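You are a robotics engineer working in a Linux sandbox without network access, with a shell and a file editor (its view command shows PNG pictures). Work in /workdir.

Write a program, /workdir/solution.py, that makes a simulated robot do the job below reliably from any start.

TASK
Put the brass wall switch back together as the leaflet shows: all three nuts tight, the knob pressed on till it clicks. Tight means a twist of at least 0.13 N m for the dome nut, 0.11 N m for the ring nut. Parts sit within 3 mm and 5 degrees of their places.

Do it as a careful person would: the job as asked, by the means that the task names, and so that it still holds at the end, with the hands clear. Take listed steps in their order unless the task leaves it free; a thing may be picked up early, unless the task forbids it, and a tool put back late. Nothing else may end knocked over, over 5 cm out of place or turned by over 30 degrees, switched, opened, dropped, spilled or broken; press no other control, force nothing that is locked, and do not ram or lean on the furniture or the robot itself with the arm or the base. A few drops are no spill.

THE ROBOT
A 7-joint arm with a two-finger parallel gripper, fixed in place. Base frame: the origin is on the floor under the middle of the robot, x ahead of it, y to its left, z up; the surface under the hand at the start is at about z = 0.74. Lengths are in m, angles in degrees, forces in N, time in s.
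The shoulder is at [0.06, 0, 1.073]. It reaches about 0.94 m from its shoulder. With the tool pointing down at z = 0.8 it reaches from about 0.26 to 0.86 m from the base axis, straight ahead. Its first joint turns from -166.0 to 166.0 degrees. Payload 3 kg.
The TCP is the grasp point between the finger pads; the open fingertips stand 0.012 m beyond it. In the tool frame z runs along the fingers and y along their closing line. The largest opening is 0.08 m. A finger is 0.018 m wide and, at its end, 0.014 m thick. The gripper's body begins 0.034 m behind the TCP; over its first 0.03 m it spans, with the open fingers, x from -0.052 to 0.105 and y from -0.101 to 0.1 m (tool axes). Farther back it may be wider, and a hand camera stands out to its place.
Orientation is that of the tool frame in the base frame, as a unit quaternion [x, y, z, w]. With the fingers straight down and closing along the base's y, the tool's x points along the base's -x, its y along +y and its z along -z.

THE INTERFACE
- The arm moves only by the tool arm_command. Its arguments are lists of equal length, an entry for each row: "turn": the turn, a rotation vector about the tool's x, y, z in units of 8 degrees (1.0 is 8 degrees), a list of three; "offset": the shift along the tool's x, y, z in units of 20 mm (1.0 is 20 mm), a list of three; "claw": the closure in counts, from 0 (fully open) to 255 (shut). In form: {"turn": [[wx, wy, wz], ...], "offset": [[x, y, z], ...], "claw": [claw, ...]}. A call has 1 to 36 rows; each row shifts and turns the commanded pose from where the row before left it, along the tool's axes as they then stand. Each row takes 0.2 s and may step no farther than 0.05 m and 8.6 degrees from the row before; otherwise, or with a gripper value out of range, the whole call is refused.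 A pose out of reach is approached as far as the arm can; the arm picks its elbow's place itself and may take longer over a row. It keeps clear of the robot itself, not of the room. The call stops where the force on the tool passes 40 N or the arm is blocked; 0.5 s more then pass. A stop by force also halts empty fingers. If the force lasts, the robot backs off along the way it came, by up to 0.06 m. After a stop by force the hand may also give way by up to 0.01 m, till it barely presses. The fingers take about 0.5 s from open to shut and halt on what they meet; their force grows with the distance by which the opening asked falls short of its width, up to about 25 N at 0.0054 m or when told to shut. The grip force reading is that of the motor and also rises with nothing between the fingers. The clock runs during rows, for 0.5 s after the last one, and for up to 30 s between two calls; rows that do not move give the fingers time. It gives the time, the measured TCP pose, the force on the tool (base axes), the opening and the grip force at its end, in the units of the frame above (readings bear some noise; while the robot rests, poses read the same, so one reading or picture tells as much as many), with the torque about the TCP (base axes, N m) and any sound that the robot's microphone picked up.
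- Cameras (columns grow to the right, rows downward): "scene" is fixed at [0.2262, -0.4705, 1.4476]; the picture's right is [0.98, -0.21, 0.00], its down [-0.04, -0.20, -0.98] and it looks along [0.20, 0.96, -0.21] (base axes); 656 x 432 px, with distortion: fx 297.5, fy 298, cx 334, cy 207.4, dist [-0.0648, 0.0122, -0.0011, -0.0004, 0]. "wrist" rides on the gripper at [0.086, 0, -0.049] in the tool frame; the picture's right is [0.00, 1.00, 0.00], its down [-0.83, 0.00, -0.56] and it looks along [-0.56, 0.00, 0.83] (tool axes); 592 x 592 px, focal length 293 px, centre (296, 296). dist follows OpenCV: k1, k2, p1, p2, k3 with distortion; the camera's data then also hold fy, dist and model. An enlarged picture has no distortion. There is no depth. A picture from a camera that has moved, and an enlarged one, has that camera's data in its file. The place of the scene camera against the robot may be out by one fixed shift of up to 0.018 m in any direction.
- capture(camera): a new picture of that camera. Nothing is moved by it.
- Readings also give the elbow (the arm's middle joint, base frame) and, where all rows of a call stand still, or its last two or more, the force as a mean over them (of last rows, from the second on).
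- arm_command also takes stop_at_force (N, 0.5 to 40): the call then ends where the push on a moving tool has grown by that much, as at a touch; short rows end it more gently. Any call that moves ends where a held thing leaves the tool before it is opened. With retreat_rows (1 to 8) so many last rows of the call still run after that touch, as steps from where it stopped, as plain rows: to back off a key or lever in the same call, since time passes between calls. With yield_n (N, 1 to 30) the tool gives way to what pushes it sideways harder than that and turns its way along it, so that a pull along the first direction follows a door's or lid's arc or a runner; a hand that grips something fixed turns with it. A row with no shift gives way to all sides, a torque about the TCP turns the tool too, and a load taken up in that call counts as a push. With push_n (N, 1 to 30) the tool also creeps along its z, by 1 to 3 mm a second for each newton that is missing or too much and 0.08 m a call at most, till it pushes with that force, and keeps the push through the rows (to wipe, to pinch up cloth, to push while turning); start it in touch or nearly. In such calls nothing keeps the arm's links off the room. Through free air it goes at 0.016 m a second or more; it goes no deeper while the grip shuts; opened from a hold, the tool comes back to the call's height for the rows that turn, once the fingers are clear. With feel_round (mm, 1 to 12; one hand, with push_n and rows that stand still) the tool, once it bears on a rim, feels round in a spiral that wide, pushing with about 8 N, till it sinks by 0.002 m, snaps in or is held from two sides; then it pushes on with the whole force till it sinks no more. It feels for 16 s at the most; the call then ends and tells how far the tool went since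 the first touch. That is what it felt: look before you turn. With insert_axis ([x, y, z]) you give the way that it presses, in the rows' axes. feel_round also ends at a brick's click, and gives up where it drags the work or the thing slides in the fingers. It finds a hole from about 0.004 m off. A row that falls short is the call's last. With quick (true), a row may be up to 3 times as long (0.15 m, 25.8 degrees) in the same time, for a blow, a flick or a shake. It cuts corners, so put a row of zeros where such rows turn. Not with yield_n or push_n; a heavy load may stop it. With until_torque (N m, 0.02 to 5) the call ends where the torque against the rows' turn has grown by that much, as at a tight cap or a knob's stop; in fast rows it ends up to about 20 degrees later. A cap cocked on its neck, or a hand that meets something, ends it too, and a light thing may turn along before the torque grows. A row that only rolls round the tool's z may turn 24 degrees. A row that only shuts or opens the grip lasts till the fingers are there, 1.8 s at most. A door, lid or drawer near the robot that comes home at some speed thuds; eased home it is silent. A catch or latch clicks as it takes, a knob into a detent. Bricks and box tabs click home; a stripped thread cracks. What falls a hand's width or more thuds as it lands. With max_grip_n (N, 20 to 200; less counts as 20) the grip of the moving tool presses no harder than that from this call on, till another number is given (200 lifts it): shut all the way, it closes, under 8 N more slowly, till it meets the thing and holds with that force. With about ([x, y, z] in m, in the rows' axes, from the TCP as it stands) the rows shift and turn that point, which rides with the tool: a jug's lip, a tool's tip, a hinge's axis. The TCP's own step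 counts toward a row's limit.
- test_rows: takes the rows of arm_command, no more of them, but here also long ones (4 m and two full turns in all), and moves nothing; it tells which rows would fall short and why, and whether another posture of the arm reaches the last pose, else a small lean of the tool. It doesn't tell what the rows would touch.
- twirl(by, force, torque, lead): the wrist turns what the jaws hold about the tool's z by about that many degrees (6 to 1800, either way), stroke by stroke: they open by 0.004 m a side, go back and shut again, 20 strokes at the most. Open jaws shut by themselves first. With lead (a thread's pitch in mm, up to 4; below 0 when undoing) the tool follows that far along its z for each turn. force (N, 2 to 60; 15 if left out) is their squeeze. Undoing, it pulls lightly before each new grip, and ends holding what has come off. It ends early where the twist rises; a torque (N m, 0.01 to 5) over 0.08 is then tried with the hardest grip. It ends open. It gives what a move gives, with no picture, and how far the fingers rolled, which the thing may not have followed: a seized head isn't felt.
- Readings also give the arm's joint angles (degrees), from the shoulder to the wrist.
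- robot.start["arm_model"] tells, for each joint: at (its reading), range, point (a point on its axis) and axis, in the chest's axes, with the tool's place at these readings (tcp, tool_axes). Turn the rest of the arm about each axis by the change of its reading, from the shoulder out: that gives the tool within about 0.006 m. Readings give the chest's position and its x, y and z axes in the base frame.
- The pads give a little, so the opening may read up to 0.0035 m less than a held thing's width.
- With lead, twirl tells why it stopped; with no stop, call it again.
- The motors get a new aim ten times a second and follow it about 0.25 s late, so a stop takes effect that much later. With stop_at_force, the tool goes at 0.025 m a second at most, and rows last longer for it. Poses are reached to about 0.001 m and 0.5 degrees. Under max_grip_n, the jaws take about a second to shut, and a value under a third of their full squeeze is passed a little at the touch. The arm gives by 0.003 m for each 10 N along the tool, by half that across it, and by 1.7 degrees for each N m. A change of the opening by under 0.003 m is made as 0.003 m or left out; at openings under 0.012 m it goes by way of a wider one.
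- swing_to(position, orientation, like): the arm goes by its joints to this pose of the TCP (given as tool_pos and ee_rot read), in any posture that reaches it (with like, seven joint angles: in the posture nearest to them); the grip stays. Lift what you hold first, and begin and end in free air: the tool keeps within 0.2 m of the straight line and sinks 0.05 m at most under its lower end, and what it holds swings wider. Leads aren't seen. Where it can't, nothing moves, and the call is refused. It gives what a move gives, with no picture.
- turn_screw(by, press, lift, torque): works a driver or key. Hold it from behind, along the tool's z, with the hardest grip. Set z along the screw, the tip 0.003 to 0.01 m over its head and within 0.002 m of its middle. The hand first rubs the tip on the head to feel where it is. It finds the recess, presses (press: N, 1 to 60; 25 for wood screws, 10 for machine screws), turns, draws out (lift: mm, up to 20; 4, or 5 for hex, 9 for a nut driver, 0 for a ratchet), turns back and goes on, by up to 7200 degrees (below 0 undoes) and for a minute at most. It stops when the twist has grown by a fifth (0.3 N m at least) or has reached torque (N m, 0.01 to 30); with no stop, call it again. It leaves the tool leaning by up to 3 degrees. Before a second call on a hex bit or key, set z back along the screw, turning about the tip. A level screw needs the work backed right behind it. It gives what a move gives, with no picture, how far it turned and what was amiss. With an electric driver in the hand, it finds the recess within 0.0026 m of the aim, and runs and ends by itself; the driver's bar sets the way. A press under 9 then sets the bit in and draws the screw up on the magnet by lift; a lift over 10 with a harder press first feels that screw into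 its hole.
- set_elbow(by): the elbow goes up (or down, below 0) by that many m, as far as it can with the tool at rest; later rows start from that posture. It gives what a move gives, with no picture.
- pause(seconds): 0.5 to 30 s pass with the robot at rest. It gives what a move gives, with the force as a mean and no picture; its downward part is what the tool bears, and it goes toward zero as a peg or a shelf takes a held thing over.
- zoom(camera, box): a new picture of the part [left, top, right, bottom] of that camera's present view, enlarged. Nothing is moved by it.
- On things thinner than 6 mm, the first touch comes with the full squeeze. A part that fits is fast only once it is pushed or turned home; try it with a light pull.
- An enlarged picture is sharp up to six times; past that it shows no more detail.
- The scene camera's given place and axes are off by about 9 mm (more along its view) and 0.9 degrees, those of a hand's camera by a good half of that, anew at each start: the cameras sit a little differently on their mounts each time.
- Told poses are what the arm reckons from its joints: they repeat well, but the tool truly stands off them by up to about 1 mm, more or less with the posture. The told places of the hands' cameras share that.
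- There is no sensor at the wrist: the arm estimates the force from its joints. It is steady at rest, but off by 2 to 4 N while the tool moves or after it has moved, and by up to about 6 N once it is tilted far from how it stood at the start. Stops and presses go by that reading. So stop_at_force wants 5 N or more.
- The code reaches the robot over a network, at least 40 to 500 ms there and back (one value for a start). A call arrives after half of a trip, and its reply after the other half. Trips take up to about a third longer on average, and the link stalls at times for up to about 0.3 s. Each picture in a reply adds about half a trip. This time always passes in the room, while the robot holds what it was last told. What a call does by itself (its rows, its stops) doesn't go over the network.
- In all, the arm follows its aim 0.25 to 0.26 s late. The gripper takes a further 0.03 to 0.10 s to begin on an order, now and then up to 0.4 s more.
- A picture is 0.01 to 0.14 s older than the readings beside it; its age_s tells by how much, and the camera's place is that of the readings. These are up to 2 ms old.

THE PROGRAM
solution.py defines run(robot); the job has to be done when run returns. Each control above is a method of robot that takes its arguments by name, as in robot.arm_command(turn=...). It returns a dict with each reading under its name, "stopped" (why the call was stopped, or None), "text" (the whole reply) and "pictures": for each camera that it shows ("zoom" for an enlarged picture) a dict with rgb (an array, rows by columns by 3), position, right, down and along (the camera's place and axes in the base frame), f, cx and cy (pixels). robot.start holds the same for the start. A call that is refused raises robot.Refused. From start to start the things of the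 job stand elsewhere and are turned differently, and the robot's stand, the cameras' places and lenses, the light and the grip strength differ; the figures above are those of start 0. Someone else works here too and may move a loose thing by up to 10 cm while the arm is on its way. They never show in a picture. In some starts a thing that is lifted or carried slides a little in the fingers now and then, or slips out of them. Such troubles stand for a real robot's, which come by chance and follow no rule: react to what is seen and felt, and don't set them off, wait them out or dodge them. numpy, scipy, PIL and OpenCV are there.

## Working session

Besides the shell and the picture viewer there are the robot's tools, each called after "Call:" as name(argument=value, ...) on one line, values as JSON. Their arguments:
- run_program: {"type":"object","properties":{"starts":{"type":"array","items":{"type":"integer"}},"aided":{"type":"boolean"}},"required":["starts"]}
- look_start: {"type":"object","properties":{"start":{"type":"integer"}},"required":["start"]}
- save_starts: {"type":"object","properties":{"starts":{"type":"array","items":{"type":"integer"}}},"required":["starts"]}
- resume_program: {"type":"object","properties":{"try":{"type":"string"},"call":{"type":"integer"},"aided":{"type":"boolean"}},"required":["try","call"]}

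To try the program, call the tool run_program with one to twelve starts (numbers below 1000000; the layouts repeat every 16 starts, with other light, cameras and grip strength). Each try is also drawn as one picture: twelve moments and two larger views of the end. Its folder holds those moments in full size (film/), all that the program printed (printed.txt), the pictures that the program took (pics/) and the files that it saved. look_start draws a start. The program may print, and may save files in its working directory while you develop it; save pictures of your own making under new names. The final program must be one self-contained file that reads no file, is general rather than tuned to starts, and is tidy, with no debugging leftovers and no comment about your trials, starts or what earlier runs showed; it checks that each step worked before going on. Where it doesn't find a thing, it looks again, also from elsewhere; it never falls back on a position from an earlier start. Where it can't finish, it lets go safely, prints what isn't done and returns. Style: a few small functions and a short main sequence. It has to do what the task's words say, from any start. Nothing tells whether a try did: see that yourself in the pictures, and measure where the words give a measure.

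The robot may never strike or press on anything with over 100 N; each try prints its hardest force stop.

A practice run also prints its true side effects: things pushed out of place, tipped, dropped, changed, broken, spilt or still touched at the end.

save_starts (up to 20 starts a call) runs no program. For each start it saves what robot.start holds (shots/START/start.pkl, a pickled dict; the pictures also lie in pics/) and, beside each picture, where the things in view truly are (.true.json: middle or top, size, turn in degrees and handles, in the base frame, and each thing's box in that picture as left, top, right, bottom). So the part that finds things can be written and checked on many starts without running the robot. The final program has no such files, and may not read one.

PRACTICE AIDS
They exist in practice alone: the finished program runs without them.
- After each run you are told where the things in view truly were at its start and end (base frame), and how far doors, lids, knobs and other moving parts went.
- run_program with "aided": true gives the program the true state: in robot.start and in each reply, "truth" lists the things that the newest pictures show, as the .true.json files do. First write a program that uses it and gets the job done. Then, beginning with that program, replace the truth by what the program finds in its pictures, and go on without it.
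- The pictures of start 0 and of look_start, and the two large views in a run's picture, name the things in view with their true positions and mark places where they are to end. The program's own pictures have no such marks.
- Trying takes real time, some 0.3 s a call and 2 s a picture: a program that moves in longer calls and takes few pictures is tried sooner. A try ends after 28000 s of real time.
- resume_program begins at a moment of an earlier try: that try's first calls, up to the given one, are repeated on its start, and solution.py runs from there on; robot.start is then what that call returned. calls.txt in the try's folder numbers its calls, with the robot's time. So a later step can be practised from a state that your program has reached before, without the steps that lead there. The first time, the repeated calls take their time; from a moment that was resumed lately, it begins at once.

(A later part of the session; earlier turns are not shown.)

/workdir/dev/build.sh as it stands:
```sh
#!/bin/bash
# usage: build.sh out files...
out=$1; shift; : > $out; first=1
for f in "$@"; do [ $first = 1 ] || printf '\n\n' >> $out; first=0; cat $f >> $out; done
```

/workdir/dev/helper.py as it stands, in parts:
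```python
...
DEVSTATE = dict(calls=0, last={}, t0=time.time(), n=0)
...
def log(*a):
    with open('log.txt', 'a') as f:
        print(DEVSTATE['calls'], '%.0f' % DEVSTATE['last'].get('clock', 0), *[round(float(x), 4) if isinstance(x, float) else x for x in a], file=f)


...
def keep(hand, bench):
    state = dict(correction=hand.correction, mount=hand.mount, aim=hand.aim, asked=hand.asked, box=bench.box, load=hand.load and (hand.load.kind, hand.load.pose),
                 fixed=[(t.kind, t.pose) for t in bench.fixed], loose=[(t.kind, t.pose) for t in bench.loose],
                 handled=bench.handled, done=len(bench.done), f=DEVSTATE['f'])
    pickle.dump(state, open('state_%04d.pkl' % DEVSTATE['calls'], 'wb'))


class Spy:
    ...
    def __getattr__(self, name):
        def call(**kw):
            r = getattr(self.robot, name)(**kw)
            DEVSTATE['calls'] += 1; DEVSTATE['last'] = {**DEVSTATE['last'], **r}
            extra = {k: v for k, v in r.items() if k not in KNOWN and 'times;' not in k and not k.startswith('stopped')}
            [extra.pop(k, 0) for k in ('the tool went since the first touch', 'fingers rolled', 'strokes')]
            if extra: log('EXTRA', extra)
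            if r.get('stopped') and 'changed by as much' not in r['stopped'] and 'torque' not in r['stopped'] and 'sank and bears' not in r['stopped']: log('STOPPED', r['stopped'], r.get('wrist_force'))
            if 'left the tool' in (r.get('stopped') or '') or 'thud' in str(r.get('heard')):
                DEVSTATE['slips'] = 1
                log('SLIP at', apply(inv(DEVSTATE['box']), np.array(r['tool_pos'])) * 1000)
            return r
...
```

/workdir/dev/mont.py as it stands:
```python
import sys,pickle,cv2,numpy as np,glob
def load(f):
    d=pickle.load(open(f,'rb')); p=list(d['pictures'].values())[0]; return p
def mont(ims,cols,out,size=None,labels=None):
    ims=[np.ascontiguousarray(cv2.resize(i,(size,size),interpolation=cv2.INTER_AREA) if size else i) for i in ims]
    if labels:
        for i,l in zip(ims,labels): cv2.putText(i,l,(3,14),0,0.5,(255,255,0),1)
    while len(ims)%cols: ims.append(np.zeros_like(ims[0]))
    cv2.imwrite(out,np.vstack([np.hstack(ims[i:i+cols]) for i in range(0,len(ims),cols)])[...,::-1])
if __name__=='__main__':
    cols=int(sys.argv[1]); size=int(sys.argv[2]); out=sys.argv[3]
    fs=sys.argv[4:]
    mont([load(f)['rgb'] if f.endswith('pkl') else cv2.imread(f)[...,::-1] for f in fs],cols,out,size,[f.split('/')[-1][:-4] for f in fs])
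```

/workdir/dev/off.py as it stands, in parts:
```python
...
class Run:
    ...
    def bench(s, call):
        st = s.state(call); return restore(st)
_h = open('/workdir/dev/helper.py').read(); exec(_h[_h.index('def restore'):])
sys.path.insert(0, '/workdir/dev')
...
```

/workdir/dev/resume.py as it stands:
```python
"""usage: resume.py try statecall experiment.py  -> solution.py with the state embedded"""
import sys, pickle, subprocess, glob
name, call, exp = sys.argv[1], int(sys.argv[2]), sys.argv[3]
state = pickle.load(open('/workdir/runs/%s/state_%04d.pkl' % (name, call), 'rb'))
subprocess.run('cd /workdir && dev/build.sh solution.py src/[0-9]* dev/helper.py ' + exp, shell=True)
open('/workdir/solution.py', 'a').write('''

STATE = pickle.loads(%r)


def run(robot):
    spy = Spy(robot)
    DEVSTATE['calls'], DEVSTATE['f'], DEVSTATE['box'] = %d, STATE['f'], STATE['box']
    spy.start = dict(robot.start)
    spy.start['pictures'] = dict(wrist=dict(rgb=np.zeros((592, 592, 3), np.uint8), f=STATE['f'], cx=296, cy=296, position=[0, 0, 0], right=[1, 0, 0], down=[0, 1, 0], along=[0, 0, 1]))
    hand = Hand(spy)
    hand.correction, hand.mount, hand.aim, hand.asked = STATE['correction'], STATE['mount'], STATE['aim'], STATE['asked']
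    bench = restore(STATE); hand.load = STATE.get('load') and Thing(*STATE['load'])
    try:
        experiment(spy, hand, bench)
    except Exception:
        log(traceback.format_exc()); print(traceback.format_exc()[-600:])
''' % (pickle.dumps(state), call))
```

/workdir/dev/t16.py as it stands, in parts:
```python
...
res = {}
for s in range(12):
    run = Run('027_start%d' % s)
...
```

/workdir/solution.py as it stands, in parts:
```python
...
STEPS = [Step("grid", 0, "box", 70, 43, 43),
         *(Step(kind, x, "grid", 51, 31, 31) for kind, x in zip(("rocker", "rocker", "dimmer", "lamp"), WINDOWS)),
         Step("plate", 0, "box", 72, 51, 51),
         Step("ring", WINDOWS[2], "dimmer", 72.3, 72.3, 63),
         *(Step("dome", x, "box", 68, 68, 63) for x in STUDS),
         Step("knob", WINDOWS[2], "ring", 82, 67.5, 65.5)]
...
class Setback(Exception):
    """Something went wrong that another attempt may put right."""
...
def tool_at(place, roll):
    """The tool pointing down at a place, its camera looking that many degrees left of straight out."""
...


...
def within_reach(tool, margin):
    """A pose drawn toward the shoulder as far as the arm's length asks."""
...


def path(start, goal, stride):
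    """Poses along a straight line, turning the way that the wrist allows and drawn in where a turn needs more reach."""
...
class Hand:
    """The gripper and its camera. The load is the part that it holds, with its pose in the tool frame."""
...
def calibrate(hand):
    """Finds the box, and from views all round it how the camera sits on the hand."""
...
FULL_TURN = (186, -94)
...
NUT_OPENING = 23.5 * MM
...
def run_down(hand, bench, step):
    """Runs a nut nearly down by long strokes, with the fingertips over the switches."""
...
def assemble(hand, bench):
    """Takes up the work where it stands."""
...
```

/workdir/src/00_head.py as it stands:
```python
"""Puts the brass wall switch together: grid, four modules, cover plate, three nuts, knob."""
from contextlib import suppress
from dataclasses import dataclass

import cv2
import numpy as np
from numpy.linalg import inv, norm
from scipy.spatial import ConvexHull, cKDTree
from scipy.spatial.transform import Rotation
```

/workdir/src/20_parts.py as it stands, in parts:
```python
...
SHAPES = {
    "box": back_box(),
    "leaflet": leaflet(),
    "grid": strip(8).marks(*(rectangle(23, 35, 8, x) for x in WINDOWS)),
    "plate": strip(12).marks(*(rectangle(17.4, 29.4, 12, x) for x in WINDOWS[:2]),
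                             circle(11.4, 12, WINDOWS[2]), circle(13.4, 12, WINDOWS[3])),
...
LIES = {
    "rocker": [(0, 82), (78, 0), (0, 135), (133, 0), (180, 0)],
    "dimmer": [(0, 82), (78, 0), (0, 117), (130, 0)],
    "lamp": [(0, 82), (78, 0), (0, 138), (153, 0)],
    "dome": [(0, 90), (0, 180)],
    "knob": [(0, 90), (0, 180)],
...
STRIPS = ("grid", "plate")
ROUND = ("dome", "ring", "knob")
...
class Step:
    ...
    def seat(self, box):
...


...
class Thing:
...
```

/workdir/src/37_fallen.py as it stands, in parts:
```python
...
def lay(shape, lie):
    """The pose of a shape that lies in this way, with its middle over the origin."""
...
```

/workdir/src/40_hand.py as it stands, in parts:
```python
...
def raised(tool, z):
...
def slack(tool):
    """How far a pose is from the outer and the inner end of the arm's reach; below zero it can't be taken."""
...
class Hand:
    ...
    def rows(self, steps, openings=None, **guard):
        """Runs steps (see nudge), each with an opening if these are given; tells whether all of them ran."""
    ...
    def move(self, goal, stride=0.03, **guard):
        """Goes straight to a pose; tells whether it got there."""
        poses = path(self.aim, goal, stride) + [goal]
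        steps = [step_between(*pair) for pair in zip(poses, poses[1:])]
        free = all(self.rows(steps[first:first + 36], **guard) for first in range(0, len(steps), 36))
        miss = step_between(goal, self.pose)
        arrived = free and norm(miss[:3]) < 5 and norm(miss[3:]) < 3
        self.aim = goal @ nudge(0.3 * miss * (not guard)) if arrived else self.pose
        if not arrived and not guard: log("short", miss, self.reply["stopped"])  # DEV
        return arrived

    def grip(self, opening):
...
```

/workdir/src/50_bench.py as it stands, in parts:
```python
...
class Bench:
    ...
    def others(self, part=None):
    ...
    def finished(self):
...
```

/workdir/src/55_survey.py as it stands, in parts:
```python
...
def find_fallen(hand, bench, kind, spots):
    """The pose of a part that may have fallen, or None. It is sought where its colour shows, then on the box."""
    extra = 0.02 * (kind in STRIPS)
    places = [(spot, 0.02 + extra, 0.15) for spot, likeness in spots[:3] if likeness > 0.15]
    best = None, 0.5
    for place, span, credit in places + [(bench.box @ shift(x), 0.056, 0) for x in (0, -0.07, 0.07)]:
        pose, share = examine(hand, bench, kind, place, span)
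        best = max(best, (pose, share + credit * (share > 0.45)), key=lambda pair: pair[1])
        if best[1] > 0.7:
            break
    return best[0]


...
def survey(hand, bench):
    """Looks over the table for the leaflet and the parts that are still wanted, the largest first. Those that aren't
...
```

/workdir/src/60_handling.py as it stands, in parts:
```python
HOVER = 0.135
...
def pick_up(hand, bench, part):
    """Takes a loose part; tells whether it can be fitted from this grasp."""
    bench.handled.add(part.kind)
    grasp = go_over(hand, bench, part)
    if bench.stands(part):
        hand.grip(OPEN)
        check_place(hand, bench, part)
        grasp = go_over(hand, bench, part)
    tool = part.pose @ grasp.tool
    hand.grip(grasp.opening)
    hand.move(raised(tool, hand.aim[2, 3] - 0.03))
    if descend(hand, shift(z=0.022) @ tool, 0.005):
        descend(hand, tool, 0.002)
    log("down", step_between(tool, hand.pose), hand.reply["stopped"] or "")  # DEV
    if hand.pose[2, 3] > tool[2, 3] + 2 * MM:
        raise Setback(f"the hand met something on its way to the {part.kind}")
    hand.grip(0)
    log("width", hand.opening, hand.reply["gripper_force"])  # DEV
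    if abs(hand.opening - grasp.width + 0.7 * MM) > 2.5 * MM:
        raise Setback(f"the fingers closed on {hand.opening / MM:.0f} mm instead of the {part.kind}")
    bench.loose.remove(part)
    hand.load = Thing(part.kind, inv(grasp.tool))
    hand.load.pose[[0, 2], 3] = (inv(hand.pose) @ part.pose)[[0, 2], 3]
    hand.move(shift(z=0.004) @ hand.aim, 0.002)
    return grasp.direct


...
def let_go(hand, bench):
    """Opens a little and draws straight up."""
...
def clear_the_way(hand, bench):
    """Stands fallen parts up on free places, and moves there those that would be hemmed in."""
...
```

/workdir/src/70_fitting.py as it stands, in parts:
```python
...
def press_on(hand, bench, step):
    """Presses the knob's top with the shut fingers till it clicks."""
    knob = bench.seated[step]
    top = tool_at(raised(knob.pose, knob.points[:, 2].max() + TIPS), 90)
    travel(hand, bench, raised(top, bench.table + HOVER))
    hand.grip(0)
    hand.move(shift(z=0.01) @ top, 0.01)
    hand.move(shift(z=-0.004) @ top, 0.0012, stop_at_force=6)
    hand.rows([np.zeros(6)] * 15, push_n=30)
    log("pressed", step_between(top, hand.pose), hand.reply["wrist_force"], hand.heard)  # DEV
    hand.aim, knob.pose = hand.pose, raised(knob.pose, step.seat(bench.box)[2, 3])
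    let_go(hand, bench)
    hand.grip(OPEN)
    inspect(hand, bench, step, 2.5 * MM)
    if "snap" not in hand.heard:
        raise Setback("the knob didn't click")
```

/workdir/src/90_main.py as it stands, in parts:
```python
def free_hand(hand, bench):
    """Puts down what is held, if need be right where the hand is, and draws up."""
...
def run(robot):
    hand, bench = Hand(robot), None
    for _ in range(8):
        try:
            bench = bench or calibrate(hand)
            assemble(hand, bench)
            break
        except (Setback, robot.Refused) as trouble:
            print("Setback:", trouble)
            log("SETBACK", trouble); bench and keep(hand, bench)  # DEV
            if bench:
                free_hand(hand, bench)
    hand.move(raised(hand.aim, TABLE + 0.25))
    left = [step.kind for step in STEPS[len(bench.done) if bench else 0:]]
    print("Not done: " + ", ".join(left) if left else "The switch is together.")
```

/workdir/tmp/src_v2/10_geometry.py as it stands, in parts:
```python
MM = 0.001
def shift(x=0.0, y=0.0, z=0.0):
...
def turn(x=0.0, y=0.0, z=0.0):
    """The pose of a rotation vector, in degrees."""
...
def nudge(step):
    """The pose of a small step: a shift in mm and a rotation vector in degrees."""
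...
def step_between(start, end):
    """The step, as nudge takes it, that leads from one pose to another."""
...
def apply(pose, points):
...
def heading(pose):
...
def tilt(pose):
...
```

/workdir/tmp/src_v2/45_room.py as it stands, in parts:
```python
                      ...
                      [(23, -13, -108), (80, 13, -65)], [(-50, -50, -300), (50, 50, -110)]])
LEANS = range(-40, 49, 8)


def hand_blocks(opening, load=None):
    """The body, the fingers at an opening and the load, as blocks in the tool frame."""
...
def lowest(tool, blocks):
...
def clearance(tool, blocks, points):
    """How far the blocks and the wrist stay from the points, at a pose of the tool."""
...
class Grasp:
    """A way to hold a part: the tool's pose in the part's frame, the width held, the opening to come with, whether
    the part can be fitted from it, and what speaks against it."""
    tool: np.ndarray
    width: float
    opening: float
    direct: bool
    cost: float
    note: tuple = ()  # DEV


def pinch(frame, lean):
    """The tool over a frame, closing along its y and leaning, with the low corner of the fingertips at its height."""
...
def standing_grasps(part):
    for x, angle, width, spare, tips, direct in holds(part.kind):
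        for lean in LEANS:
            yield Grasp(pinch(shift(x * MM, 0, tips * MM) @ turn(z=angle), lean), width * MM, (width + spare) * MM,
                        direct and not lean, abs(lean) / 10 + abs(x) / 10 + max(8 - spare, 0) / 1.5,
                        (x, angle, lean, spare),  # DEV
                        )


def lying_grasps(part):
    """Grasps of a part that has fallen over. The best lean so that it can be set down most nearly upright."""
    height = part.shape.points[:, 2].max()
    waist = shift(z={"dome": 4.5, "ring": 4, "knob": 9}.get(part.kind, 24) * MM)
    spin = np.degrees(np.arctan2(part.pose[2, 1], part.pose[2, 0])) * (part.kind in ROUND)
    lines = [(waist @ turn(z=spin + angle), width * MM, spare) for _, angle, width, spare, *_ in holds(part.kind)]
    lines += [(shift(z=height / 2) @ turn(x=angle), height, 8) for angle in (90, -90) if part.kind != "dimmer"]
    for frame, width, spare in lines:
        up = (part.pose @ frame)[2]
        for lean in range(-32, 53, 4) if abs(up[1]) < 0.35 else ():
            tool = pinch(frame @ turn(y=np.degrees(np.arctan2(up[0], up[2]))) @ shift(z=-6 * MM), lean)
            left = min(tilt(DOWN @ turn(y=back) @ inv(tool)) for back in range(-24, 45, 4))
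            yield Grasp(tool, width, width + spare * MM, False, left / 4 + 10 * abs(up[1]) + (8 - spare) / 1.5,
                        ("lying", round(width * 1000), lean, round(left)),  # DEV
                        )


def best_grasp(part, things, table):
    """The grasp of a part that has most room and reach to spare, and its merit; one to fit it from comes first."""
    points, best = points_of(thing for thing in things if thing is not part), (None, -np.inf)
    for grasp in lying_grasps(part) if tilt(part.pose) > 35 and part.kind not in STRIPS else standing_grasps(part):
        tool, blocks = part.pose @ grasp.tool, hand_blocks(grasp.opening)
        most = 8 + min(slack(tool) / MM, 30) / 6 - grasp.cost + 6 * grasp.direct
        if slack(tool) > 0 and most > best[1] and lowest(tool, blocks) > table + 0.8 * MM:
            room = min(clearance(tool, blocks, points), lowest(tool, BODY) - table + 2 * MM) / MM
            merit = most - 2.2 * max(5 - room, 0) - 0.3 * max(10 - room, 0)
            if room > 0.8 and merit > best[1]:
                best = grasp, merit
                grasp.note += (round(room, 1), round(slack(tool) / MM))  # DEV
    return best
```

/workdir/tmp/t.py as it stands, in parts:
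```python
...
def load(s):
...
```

View /workdir/tmp/m.png

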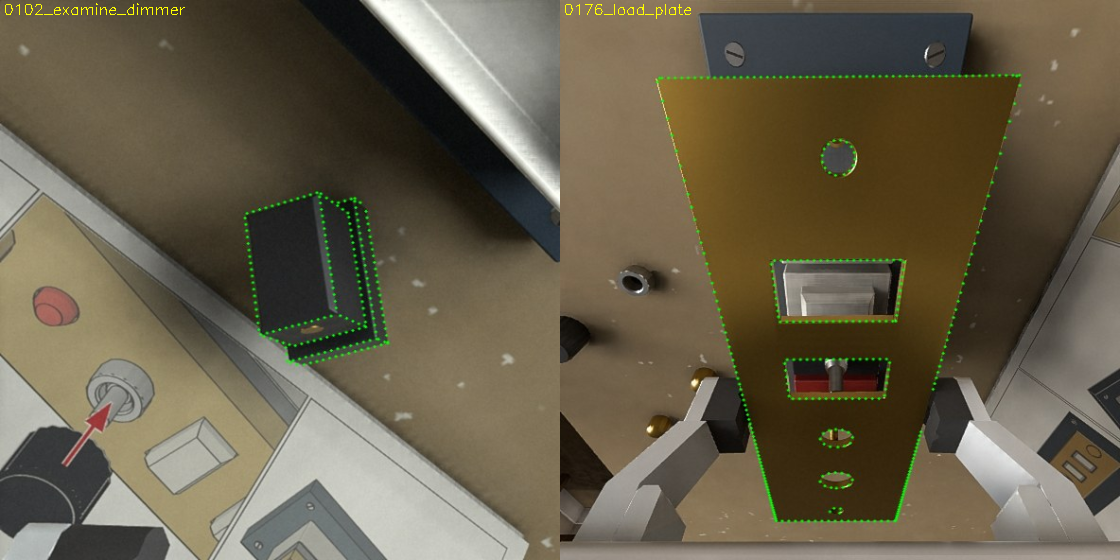

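```bash
cd /workdir && cat > dev/ed.py <<'EOF'
def sub(path, old, new):
    s = open(path).read(); assert s.count(old) == 1, (path, old, s.count(old)); open(path, 'w').write(s.replace(old, new))
EOF
python - <<'EOF'
exec(open('dev/ed.py').read())
p = 'src/45_room.py'
sub(p, '''the part can be fitted from it, and what speaks against it."""''', '''the part can be fitted from it, what speaks against it, and by how much the width may turn out otherwise."""''')
sub(p, '''    note: tuple = ()  # DEV
''', '''    leeway: float = 2.5 * MM
    note: tuple = ()  # DEV
''')
sub(p, '(x, angle, lean, spare),  # DEV', 'note=(x, angle, lean, spare),  # DEV')
sub(p, '("lying", round', 'note=("lying", round')
sub(p, '''def best_grasp(''', '''def rough_grasps(part):
    """The last resort, to get a part out of a tight place: across it at any angle, so that it may shift in the grip."""
    for angle in range(0, 360, 15):
        points = apply(turn(z=-angle), part.points)
        low, (_, width, height) = points.min(0), np.ptp(points, axis=0)
        frame = turn(z=angle) @ shift(points[:, 0].mean(), low[1] + width / 2, low[2] + max(height / 2 - 8 * MM, 2 * MM))
        for lean in LEANS if width < 0.07 else ():
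            yield Grasp(inv(part.pose) @ pinch(frame, lean), width, width + 6 * MM, False,
                        25 + abs(lean) / 10 + width / MM / 5, width - 6 * MM,
                        note=("rough", angle, lean, round(width * 1000)),  # DEV
                        )


def best_grasp(''')
sub(p, '''    for grasp in lying_grasps(part) if tilt(part.pose) > 35 and part.kind not in STRIPS else standing_grasps(part):
''', '''    lies = tilt(part.pose) > 35 and part.kind not in STRIPS
    for grasp in chain(lying_grasps(part) if lies else standing_grasps(part), rough_grasps(part)):
''')
sub('src/00_head.py', 'from dataclasses import dataclass\n', 'from dataclasses import dataclass\nfrom itertools import chain\n')
sub('src/60_handling.py', '+ 0.7 * MM) > 2.5 * MM:', '+ 0.7 * MM) > grasp.leeway:')
sub('src/55_survey.py', 'in spots[:3] if', 'in spots if')
sub('src/40_hand.py', '''        self.aim = goal @ nudge(0.3 * miss * (not guard)) if arrived else self.pose
''', '''        trust = 0 if guard else 0.3 if norm(miss[:3]) < 2 else 1
        self.aim = goal @ nudge(trust * miss) if arrived else self.pose
''')
p = 'src/70_fitting.py'
sub(p, '''    hand.rows([np.zeros(6)] * 15, push_n=30)
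    log("pressed", step_between(top, hand.pose), hand.reply["wrist_force"], hand.heard)  # DEV
    hand.aim, knob.pose = hand.pose, raised(knob.pose, step.seat(bench.box)[2, 3])
    let_go(hand, bench)
''', '''    for force in (15, 23, 30):
        if "snap" not in hand.heard:
            hand.rows([np.zeros(6)] * 15, push_n=force)
    log("pressed", step_between(top, hand.pose), hand.reply["wrist_force"], hand.heard)  # DEV
    hand.aim, knob.pose = hand.pose, raised(knob.pose, step.seat(bench.box)[2, 3])
    hand.move(raised(top, bench.table + HOVER + 0.01), 0.005)
''')
sub('src/90_main.py', 'range(8)', 'range(12)')
sub('dev/helper.py', "'fingers rolled', 'strokes')", "'fingers rolled', 'strokes', 'stops so far')")
EOF
cat > dev/x9.py <<'EOF'
def experiment(robot, hand, bench):
    for _ in range(4):
        try:
            clear_the_way(hand, bench)
            break
        except Setback as t:
            log("SETBACK", t); print(t)
            free_hand(hand, bench); survey(hand, bench)
EOF
python dev/resume.py 031_start27 102 dev/x9.py && python - <<'EOF'
exec(open('/workdir/dev/off.py').read())
b = Run('031_start27').bench(102)
d = [p for p in b.loose if p.kind == 'dimmer'][0]
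t=time.time(); g, m = best_grasp(d, b.others(), b.table); print(g and g.note, m, time.time()-t)
EOF
```

```text
None -inf 0.0990757942199707
```

Call:
resume_program(try="031_start27", call=102, aided=true)

```text
start 27: the program ran to its end; ended at 889 s after 158 calls; force stops 0; side effects: none; picture: runs/032_start27/film.png
truly, at the start (base frame, m): switch grid middle [0.411, 0.687, 0.744], turned 37.0 degrees; rocker switch middle [0.531, 0.684, 0.759], turned -105.0 degrees; rocker switch middle [0.488, 0.529, 0.759], turned -55.0 degrees; dimmer module middle [0.636, 0.609, 0.766], turned -151.0 degrees; pilot lamp middle [0.244, 0.684, 0.759], turned 26.0 degrees; brass cover plate middle [0.84, 0.355, 0.746], turned 118.0 degrees; dome nut middle [0.45, 0.592, 0.747], turned -133.0 degrees; dome nut middle [0.754, 0.237, 0.747], turned -8.0 degrees; ring nut middle [0.564, 0.343, 0.744], turned 97.0 degrees; dimmer knob middle [0.451, 0.45, 0.75], turned -105.0 degrees
truly, at the end (base frame, m): switch grid middle [0.411, 0.687, 0.744], turned 37.0 degrees; rocker switch middle [0.403, 0.545, 0.759], turned -165.0 degrees; rocker switch middle [0.488, 0.529, 0.759], turned -55.0 degrees; dimmer module middle [0.616, 0.66, 0.758], turned -157.0 degrees; pilot lamp middle [0.244, 0.684, 0.759], turned 26.0 degrees; brass cover plate middle [0.84, 0.355, 0.746], turned 118.0 degrees; dome nut middle [0.45, 0.592, 0.747], turned -133.0 degrees; dome nut middle [0.754, 0.237, 0.747], turned -8.0 degrees; ring nut middle [0.564, 0.343, 0.744], turned 97.0 degrees; dimmer knob middle [0.451, 0.45, 0.75], turned -105.0 degrees; leaflet middle [0.763, 0.706, 0.873], turned -45.0 degrees
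there is no way to grasp the dimmer
there is no way to grasp the dimmer
there is no way to grasp the dimmer
there is no way to grasp the dimmer
```

```bash
cd /workdir && grep -v "survey\|AFTER" runs/032_start27/log.txt | cut -c1-170 | head -60
```

```text
102 294 SETBACK there is no way to grasp the dimmer
117 324 leaflet [  0.1 143.2   0. ] 0.85
124 353 examine rocker 0.78 [-69.4 -80.5  -0.6] 0 T[ 0.2 -0.2  0.9] y-55 t0
131 384 examine rocker 0.76 [-140.4 -129.6   -0.5] 0 T[0.1 0.4 0.8] y-165 t0
138 417 examine dimmer 0.81 [-52.5  95.7  33.7] 130 T[-0.6  0.2  0.8] y-157 t130
138 417 SETBACK there is no way to grasp the dimmer
153 460 leaflet [  0.1 143.2  -0. ] 0.77
160 489 examine rocker 0.79 [-69.3 -80.5  -0.6] 0 T[ 0.1 -0.2  0.8] y-55 t0
167 522 examine rocker 0.76 [-140.3 -129.7   -0.5] 0 T[0.1 0.5 0.7] y-165 t0
174 556 examine dimmer 0.77 [-52.6  95.5  33.8] 130 T[-0.5  0.2  0.7] y-157 t130
174 556 SETBACK there is no way to grasp the dimmer
189 600 leaflet [  0.  143.5   0.1] 0.84
196 629 examine rocker 0.81 [-140.4 -129.6   -0.6] 0 T[0.1 0.4 0.8] y-165 t0
203 660 examine rocker 0.77 [-69.4 -80.6  -0.4] 0 T[ 0.2 -0.2  0.6] y-55 t0
210 690 examine dimmer 0.77 [-52.7  95.6  33.8] 130 T[-0.5  0.2  0.8] y-157 t130
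210 690 SETBACK there is no way to grasp the dimmer
225 734 leaflet [  0.2 143.5   0. ] 0.85
232 763 examine rocker 0.77 [-140.6 -129.6   -0.7] 0 T[0.2 0.2 0.9] y-165 t0
239 796 examine rocker 0.28 [159.1 175.9  16.2] 123 T[-331.5   -9.2   13.1] y-55 t0
246 826 examine rocker 0.45 [-176.3  135.    39.1] 79 T[ -89.6 -241.1  -23.7] y-55 t0
253 856 examine rocker 0.79 [-69.5 -80.7  -0.3] 0 T[ 0.3 -0.1  0.5] y-55 t0
260 889 examine dimmer 0.77 [-52.6  95.5  33.8] 130 T[-0.5  0.3  0.8] y-157 t130
```

```bash
cd /workdir && cat > dev/t17.py <<'EOF'
exec(open('/workdir/dev/off.py').read())
b = Run('031_start27').bench(102)
d = [p for p in b.loose if p.kind == 'dimmer'][0]
print(apply(inv(b.box), d.points).min(0)*1000, apply(inv(b.box), d.points).max(0)*1000, heading(b.box))
for g in rough_grasps(d):
    tool, blocks = d.pose @ g.tool, hand_blocks(g.opening)
    if slack(tool) > -0.005:
        print(g.note, 'slack %.0f low %.1f' % (slack(tool)*1000, (lowest(tool, blocks)-b.table)*1000), [(t.kind, round(clearance(tool, blocks, t.points)*1000,1)) for t in b.others(d) if clearance(tool, blocks, t.points) < 0.006])
EOF
python dev/t17.py | head -70
```

```text
[-90.   81.2  -0.7] [-38.9 120.9  46.3] -44.95870669437975
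('rough', 0, -40, 51) slack -1 low -8.0 [('box', -7.9)]
('rough', 15, -40, 51) slack 14 low -8.0 [('box', -9.9)]
('rough', 15, -32, 51) slack 4 low 7.9 [('box', -3.2)]
('rough', 30, -40, 51) slack 21 low -8.0 [('box', -14.8)]
('rough', 30, -32, 51) slack 10 low 7.9 [('box', -15.0)]
('rough', 30, -24, 51) slack -4 low 14.6 [('box', -12.8)]
('rough', 45, -40, 51) slack 21 low -8.0 [('box', -15.1)]
('rough', 45, -32, 51) slack 11 low 7.9 [('box', -19.7)]
('rough', 45, -24, 51) slack -4 low 14.6 [('box', -13.1)]
('rough', 60, -40, 51) slack 18 low -8.0 [('box', -15.0)]
('rough', 60, -32, 51) slack 8 low 7.9 [('box', -18.6)]
('rough', 75, -40, 47) slack 11 low -8.0 [('box', -15.0)]
('rough', 75, -32, 47) slack 1 low 7.9 [('box', -18.9)]
('rough', 90, -40, 40) slack -0 low -8.0 [('box', -13.9), ('leaflet', 2.1)]
('rough', 180, 40, 51) slack -1 low 14.4 [('box', -7.9)]
('rough', 180, 48, 51) slack 4 low 13.9 [('box', -19.8)]
('rough', 195, 32, 51) slack 4 low 14.5 [('box', -4.4)]
('rough', 195, 40, 51) slack 14 low 14.4 [('box', -8.7)]
('rough', 195, 48, 51) slack 21 low 13.9 [('box', -8.7)]
('rough', 210, 24, 51) slack -4 low 14.6 [('box', 1.0)]
('rough', 210, 32, 51) slack 10 low 14.5 [('box', -5.4)]
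('rough', 210, 40, 51) slack 21 low 14.4 [('box', -11.3)]
('rough', 210, 48, 51) slack 26 low 13.9 [('box', -15.7)]
('rough', 225, 24, 51) slack -4 low 14.6 []
('rough', 225, 32, 51) slack 11 low 14.5 [('box', -0.9)]
('rough', 225, 40, 51) slack 21 low 14.4 [('box', -9.4)]
('rough', 225, 48, 51) slack 25 low 13.9 [('box', -15.3), ('rocker', -4.1)]
('rough', 240, 32, 51) slack 8 low 14.5 [('box', -1.1)]
('rough', 240, 40, 51) slack 18 low 14.4 [('box', -7.9)]
('rough', 240, 48, 51) slack 22 low 13.9 [('box', -16.4), ('rocker', -0.5)]
```

```bash
cd /workdir && python - <<'EOF'
exec(open('dev/ed.py').read())
p = 'src/45_room.py'
sub(p, 'for lean in LEANS if width < 0.07 else ():', 'for lean in range(-40, 49, 3) if width < 0.07 else ():')
sub(p, 'for lean in LEANS:', 'for lean in range(-40, 49, 8):')
sub(p, 'LEANS = range(-40, 49, 8)\n', '')
EOF
python dev/resume.py 031_start27 102 dev/x9.py && cat > dev/t18.py <<'EOF'
"""How often is there no grasp for a part fallen at random round the box?"""
exec(open('/workdir/dev/off.py').read())
b = Run('031_start27').bench(102)
d = [p for p in b.loose if p.kind == 'dimmer'][0]
t=time.time(); g, m = best_grasp(d, b.others(), b.table); print(g and g.note, m, time.time()-t)
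rng = np.random.default_rng(0)
for name in ('031_start27', '031_start19', '031_start21', '031_start12'):
    b = Run(name).bench(0); out = []
    for n in range(60):
        kind = rng.choice(['rocker', 'dimmer', 'lamp', 'dome', 'ring', 'knob'])
        done = b.finished()[:1 if kind not in ROUND else 6]
        lies = [(0, 0)] + LIES[kind]
        while True:
            x, y = rng.uniform(-.2, .2), rng.uniform(-.13, .13)
            part = Thing(kind, b.box @ shift(x, y) @ turn(z=rng.uniform(0, 360)) @ lay(SHAPES[kind], lies[rng.integers(len(lies))]))
            loc = apply(inv(b.box), part.points)
            if (abs(loc[:, :2]) > (0.111, 0.051)).any(1).all() and loc[:, 1].max() < 0.143: break
        g, m = best_grasp(part, b.standing + done, b.table)
        out.append('none' if g is None else 'rough' if g.note[0] == 'rough' else 'ok')
        if g is None: print('  ', kind, round(x * 1000), round(y * 1000), round(tilt(part.pose)))
    print(name, {k: out.count(k) for k in set(out)})
EOF
python dev/t18.py
```

```text
('rough', 225, 26, 51, 4.8, 1) -31.828839482133134 0.18932008743286133
   dome 198 117 180
   knob -140 123 90
   dome 22 81 90
   dimmer -35 83 117
   dome 81 115 0
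   dimmer -42 107 117
   ring -4 127 90
   knob -10 95 180
   lamp 13 81 82
031_start27 {'ok': 40, 'none': 9, 'rough': 11}
   dome 85 89 0
   ring -29 89 0
   ring -11 103 90
   knob 39 93 90
031_start19 {'ok': 44, 'none': 4, 'rough': 12}
   ring -53 89 90
   knob -65 69 90
   knob 58 106 90
   dome 45 98 90
031_start21 {'ok': 42, 'none': 4, 'rough': 14}
   dome 77 127 90
   lamp 75 125 153
   dimmer 9 106 82
   ring -71 107 90
   knob -61 119 0
   dome -184 126 180
   dome 37 67 0
   rocker 93 114 78
031_start12 {'ok': 43, 'none': 8, 'rough': 9}
```

Call:
resume_program(try="031_start27", call=102, aided=true)

```text
start 27: the program ran to its end; ended at 550 s after 82 calls; force stops 0; side effects: none; picture: runs/033_start27/film.png
truly, at the start (base frame, m): switch grid middle [0.411, 0.687, 0.744], turned 37.0 degrees; rocker switch middle [0.531, 0.684, 0.759], turned -105.0 degrees; rocker switch middle [0.488, 0.529, 0.759], turned -55.0 degrees; dimmer module middle [0.636, 0.609, 0.766], turned -151.0 degrees; pilot lamp middle [0.244, 0.684, 0.759], turned 26.0 degrees; brass cover plate middle [0.84, 0.355, 0.746], turned 118.0 degrees; dome nut middle [0.45, 0.592, 0.747], turned -133.0 degrees; dome nut middle [0.754, 0.237, 0.747], turned -8.0 degrees; ring nut middle [0.564, 0.343, 0.744], turned 97.0 degrees; dimmer knob middle [0.451, 0.45, 0.75], turned -105.0 degrees
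truly, at the end (base frame, m): switch grid middle [0.411, 0.687, 0.744], turned 37.0 degrees; rocker switch middle [0.403, 0.545, 0.759], turned -165.0 degrees; rocker switch middle [0.488, 0.529, 0.759], turned -55.0 degrees; dimmer module middle [0.303, 0.526, 0.754], turned 55.0 degrees; pilot lamp middle [0.244, 0.684, 0.759], turned 26.0 degrees; brass cover plate middle [0.84, 0.355, 0.746], turned 118.0 degrees; dome nut middle [0.45, 0.592, 0.747], turned -133.0 degrees; dome nut middle [0.754, 0.237, 0.747], turned -8.0 degrees; ring nut middle [0.564, 0.343, 0.744], turned 97.0 degrees; dimmer knob middle [0.451, 0.45, 0.75], turned -105.0 degrees
a part slipped out of the fingers
```

```bash
cd /workdir && grep -v "survey\|AFTER" runs/033_start27/log.txt | cut -c1-170 | head -50
```

```text
102 294 grasp dimmer ('rough', 225, 26, 51, 4.8, 1) -31.8 T[-0.4  0.5  0.6] y-157 t130
107 308 down [ 0.5 -0.1 -0.7  0.3  0.   0.2] 
108 308 width 0.0496 34.4
110 314 STOPPED stopped in row 5: the held thing left the tool; the commanded pose is now the measured one [1.9, -0.1, 0.7]
110 314 SLIP at [-64.3 104.1  95.4]
110 314 SETBACK a part slipped out of the fingers
125 345 leaflet [  0.1 143.3   0.1] 0.81
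132 376 examine rocker 0.78 [-69.2 -80.5  -0.4] 0 T[-0.  -0.1  0.7] y-55 t0
139 408 examine rocker 0.79 [-140.5 -129.7   -0.4] 0 T[0.2 0.4 0.7] y-165 t0
146 440 examine dimmer 0.77 [-130.1   58.2   10.4] 83 T[-0.2  0.4  0.5] y1 t82
146 440 grasp dimmer ('rough', 225, 32, 49, 4.7, 25) -28.0 T[-0.2  0.4  0.5] y1 t82
151 465 down [-0.5 -0.7  0.2 -0.1  0.1 -0. ] 
152 467 width 0.034 33.3
157 479 load dimmer 0.34 [ 0.2  0.   0.   0.  -0.  -0. ] 0.034 T[-2.1 -0.5 -0.2] y43 t52
157 479 slid 0.37 [ 11.8  -0.7  -1.8   1.6 -14.8  13.7]
157 479 set down dimmer [-220.  -170.   -90.1] lean 66 tilt 60 gap -0.0001
169 507 examine dimmer 0.78 [-232.1 -181.4   10.1] 82 T[-0.6  0.5  0.2] y-1 t82
169 507 grasp dimmer ('lying', 42, -12, 26, 9.2, 141) 6.3 T[-0.6  0.5  0.2] y-1 t82
174 532 down [ 0.6  0.8 -0.3 -0.1  0.1  0.2] 
175 533 width 0.042 34.3
180 542 load dimmer 0.57 [-0.7 -0.2 -0.   0.2  0.4  0. ] 0.042 T[-0.2  0.4 -0.9] y59 t13
180 542 slid 0.76 [ 4.5 -0.1 -4.6  0.  -8.4  0. ]
180 542 set down dimmer [-220.  -170.   -75.8] lean 60 tilt 1 gap -0.0001
181 544 EXTRA {'out of reach, approached as far as the arm can': 'row 6 (row 6: joint 5 at its end (1 is at the shoulder); short by 0.004 m and 0.0 degrees)'}
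```

```bash
cd /workdir && tail -4 runs/033_start27/log.txt | cut -c1-250; tail -7 runs/033_start27/calls.txt; cat > dev/t17.py <<'EOF'
exec(open('/workdir/dev/off.py').read())
b = Run('031_start12').bench(0)
things = b.standing + b.finished()[:6]
print(b.box[:3,3], [(t.kind, step_between(b.box, t.pose)) for t in b.standing])
d = Thing('dome', b.box @ shift(0.037, 0.067))
out = []
for g in rough_grasps(d):
    tool, blocks = d.pose @ g.tool, hand_blocks(g.opening)
    cl = [(round(clearance(tool, blocks, t.points)*1000,1), t.kind) for t in things]
    out.append((min(slack(tool)*1000, min(cl)[0], (lowest(tool, blocks)-b.table)*1000), g.note, round(slack(tool)*1000), sorted(cl)[:2]))
for o in sorted(out, reverse=True)[:8]: print(o)
EOF
python dev/t17.py; python dev/mont.py 3 420 tmp/m.png runs/033_start27/0180_slid_dimmer.jpg runs/033_start27/0169_examine_dimmer.jpg $(ls runs/033_start27/film/* | tail -1)
```

```text
180 542 load dimmer 0.57 [-0.7 -0.2 -0.   0.2  0.4  0. ] 0.042 T[-0.2  0.4 -0.9] y59 t13
180 542 slid 0.76 [ 4.5 -0.1 -4.6  0.  -8.4  0. ]
180 542 set down dimmer [-220.  -170.   -75.8] lean 60 tilt 1 gap -0.0001
181 544 EXTRA {'out of reach, approached as far as the arm can': 'row 6 (row 6: joint 5 at its end (1 is at the shoulder); short by 0.004 m and 0.0 degrees)'}
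178 540.7 s arm_command
179 541.9 s arm_command
180 542.2 s zoom
181 544.4 s arm_command
182 546.2 s arm_command
183 547.2 s arm_command
184 549.9 s arm_command
[0.5 0.4 0.7] [('box', array([ 0.,  0.,  0.,  0., -0.,  0.])), ('leaflet', array([-61. , 109.3,   0. ,   0. ,   0. ,   1.5]))]
(-0.9, ('rough', 45, 17, 18), 54, [(-0.9, 'dimmer'), (-0.7, 'leaflet')])
(-1.4, ('rough', 30, 17, 18), 56, [(-1.4, 'leaflet'), (-0.2, 'dimmer')])
(-2.4, ('rough', 45, 14, 18), 66, [(-2.4, 'dimmer'), (2.1, 'leaflet')])
(-2.4, ('rough', 45, 11, 18), 78, [(-2.4, 'dimmer'), (3.7, 'lamp')])
(-2.4, ('rough', 45, 8, 18), 89, [(-2.4, 'dimmer'), (-0.4, 'lamp')])
(-2.8, ('rough', 60, 14, 18), 68, [(-2.8, 'plate'), (-0.6, 'grid')])
(-3.1, ('rough', 60, 17, 18), 57, [(-3.1, 'leaflet'), (-1.6, 'plate')])
(-3.6, ('rough', 45, 20, 18), 42, [(-3.6, 'leaflet'), (3.5, 'dimmer')])
```

View /workdir/tmp/m.png

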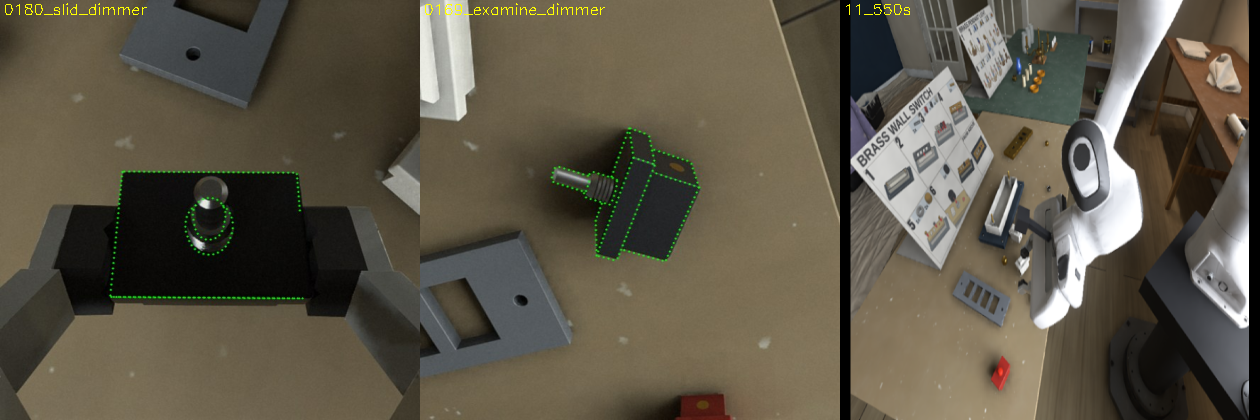

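```bash
cd /workdir && cat > dev/x10.py <<'EOF'
true_travel, RNG, DROPPED = travel, None, set()


def travel(hand, bench, goal):
    n = len(bench.done)
    if hand.load and n not in DROPPED and hand.load.kind == STEPS[n].kind and norm((goal - STEPS[n].seat(bench.box))[:2, 3]) < 0.04:
        DROPPED.add(n)
        if RNG.random() < (0.35 if hand.load.kind in STRIPS else 0.65):
            poses = path(raised(hand.aim, goal[2, 3]), goal, 0.01)
            pose = poses[int(RNG.uniform(0.05, 1) * len(poses))]
            lean = RNG.choice([0, 25]) * (hand.load.kind not in STRIPS)
            true_travel(hand, bench, within_reach(shift(z=0.005) @ pose @ turn(y=lean), 0.005))
            log("DROP", hand.load.kind, apply(inv(bench.box), hand.pose[:3, 3]) * 1000, lean)
            DEVSTATE['slips'] = 1
            hand.load = None
            hand.rows([(3, 0, 0, 0, 0, 0)] * 3, [hand.opening + 0.008] * 3)
            raise Setback("dropped")
    true_travel(hand, bench, goal)


def tighten(hand, bench, step):
    nut, seat = bench.seated[step], step.seat(bench.box)
    travel(hand, bench, tool_at(raised(seat, bench.table + 0.11), FULL_TURN[1]))
    hand.grip(NUT_OPENING)
    if step.kind == "ring":
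        run_down(hand, bench, step)
    let_go(hand, bench)


def real_run(robot):
    global RNG
    RNG = np.random.default_rng(int(robot.start["pictures"]["wrist"]["rgb"].sum()))
    hand, bench, tries = Hand(robot), None, {}
    while True:
        try:
            bench = bench or calibrate(hand)
            assemble(hand, bench)
            break
        except (Setback, robot.Refused) as trouble:
            log("SETBACK", trouble); bench and keep(hand, bench)
            n = len(bench.done) if bench else -1
            tries[n] = tries.get(n, 0) + 1
            if tries[n] > 4:
                print("GAVE UP", n, trouble); break
            if bench:
                free_hand(hand, bench)
    print(tries)
EOF
dev/build.sh solution.py src/[0-9]* dev/helper.py dev/x10.py && python -c "import solution"
```

```text
(no output)
```

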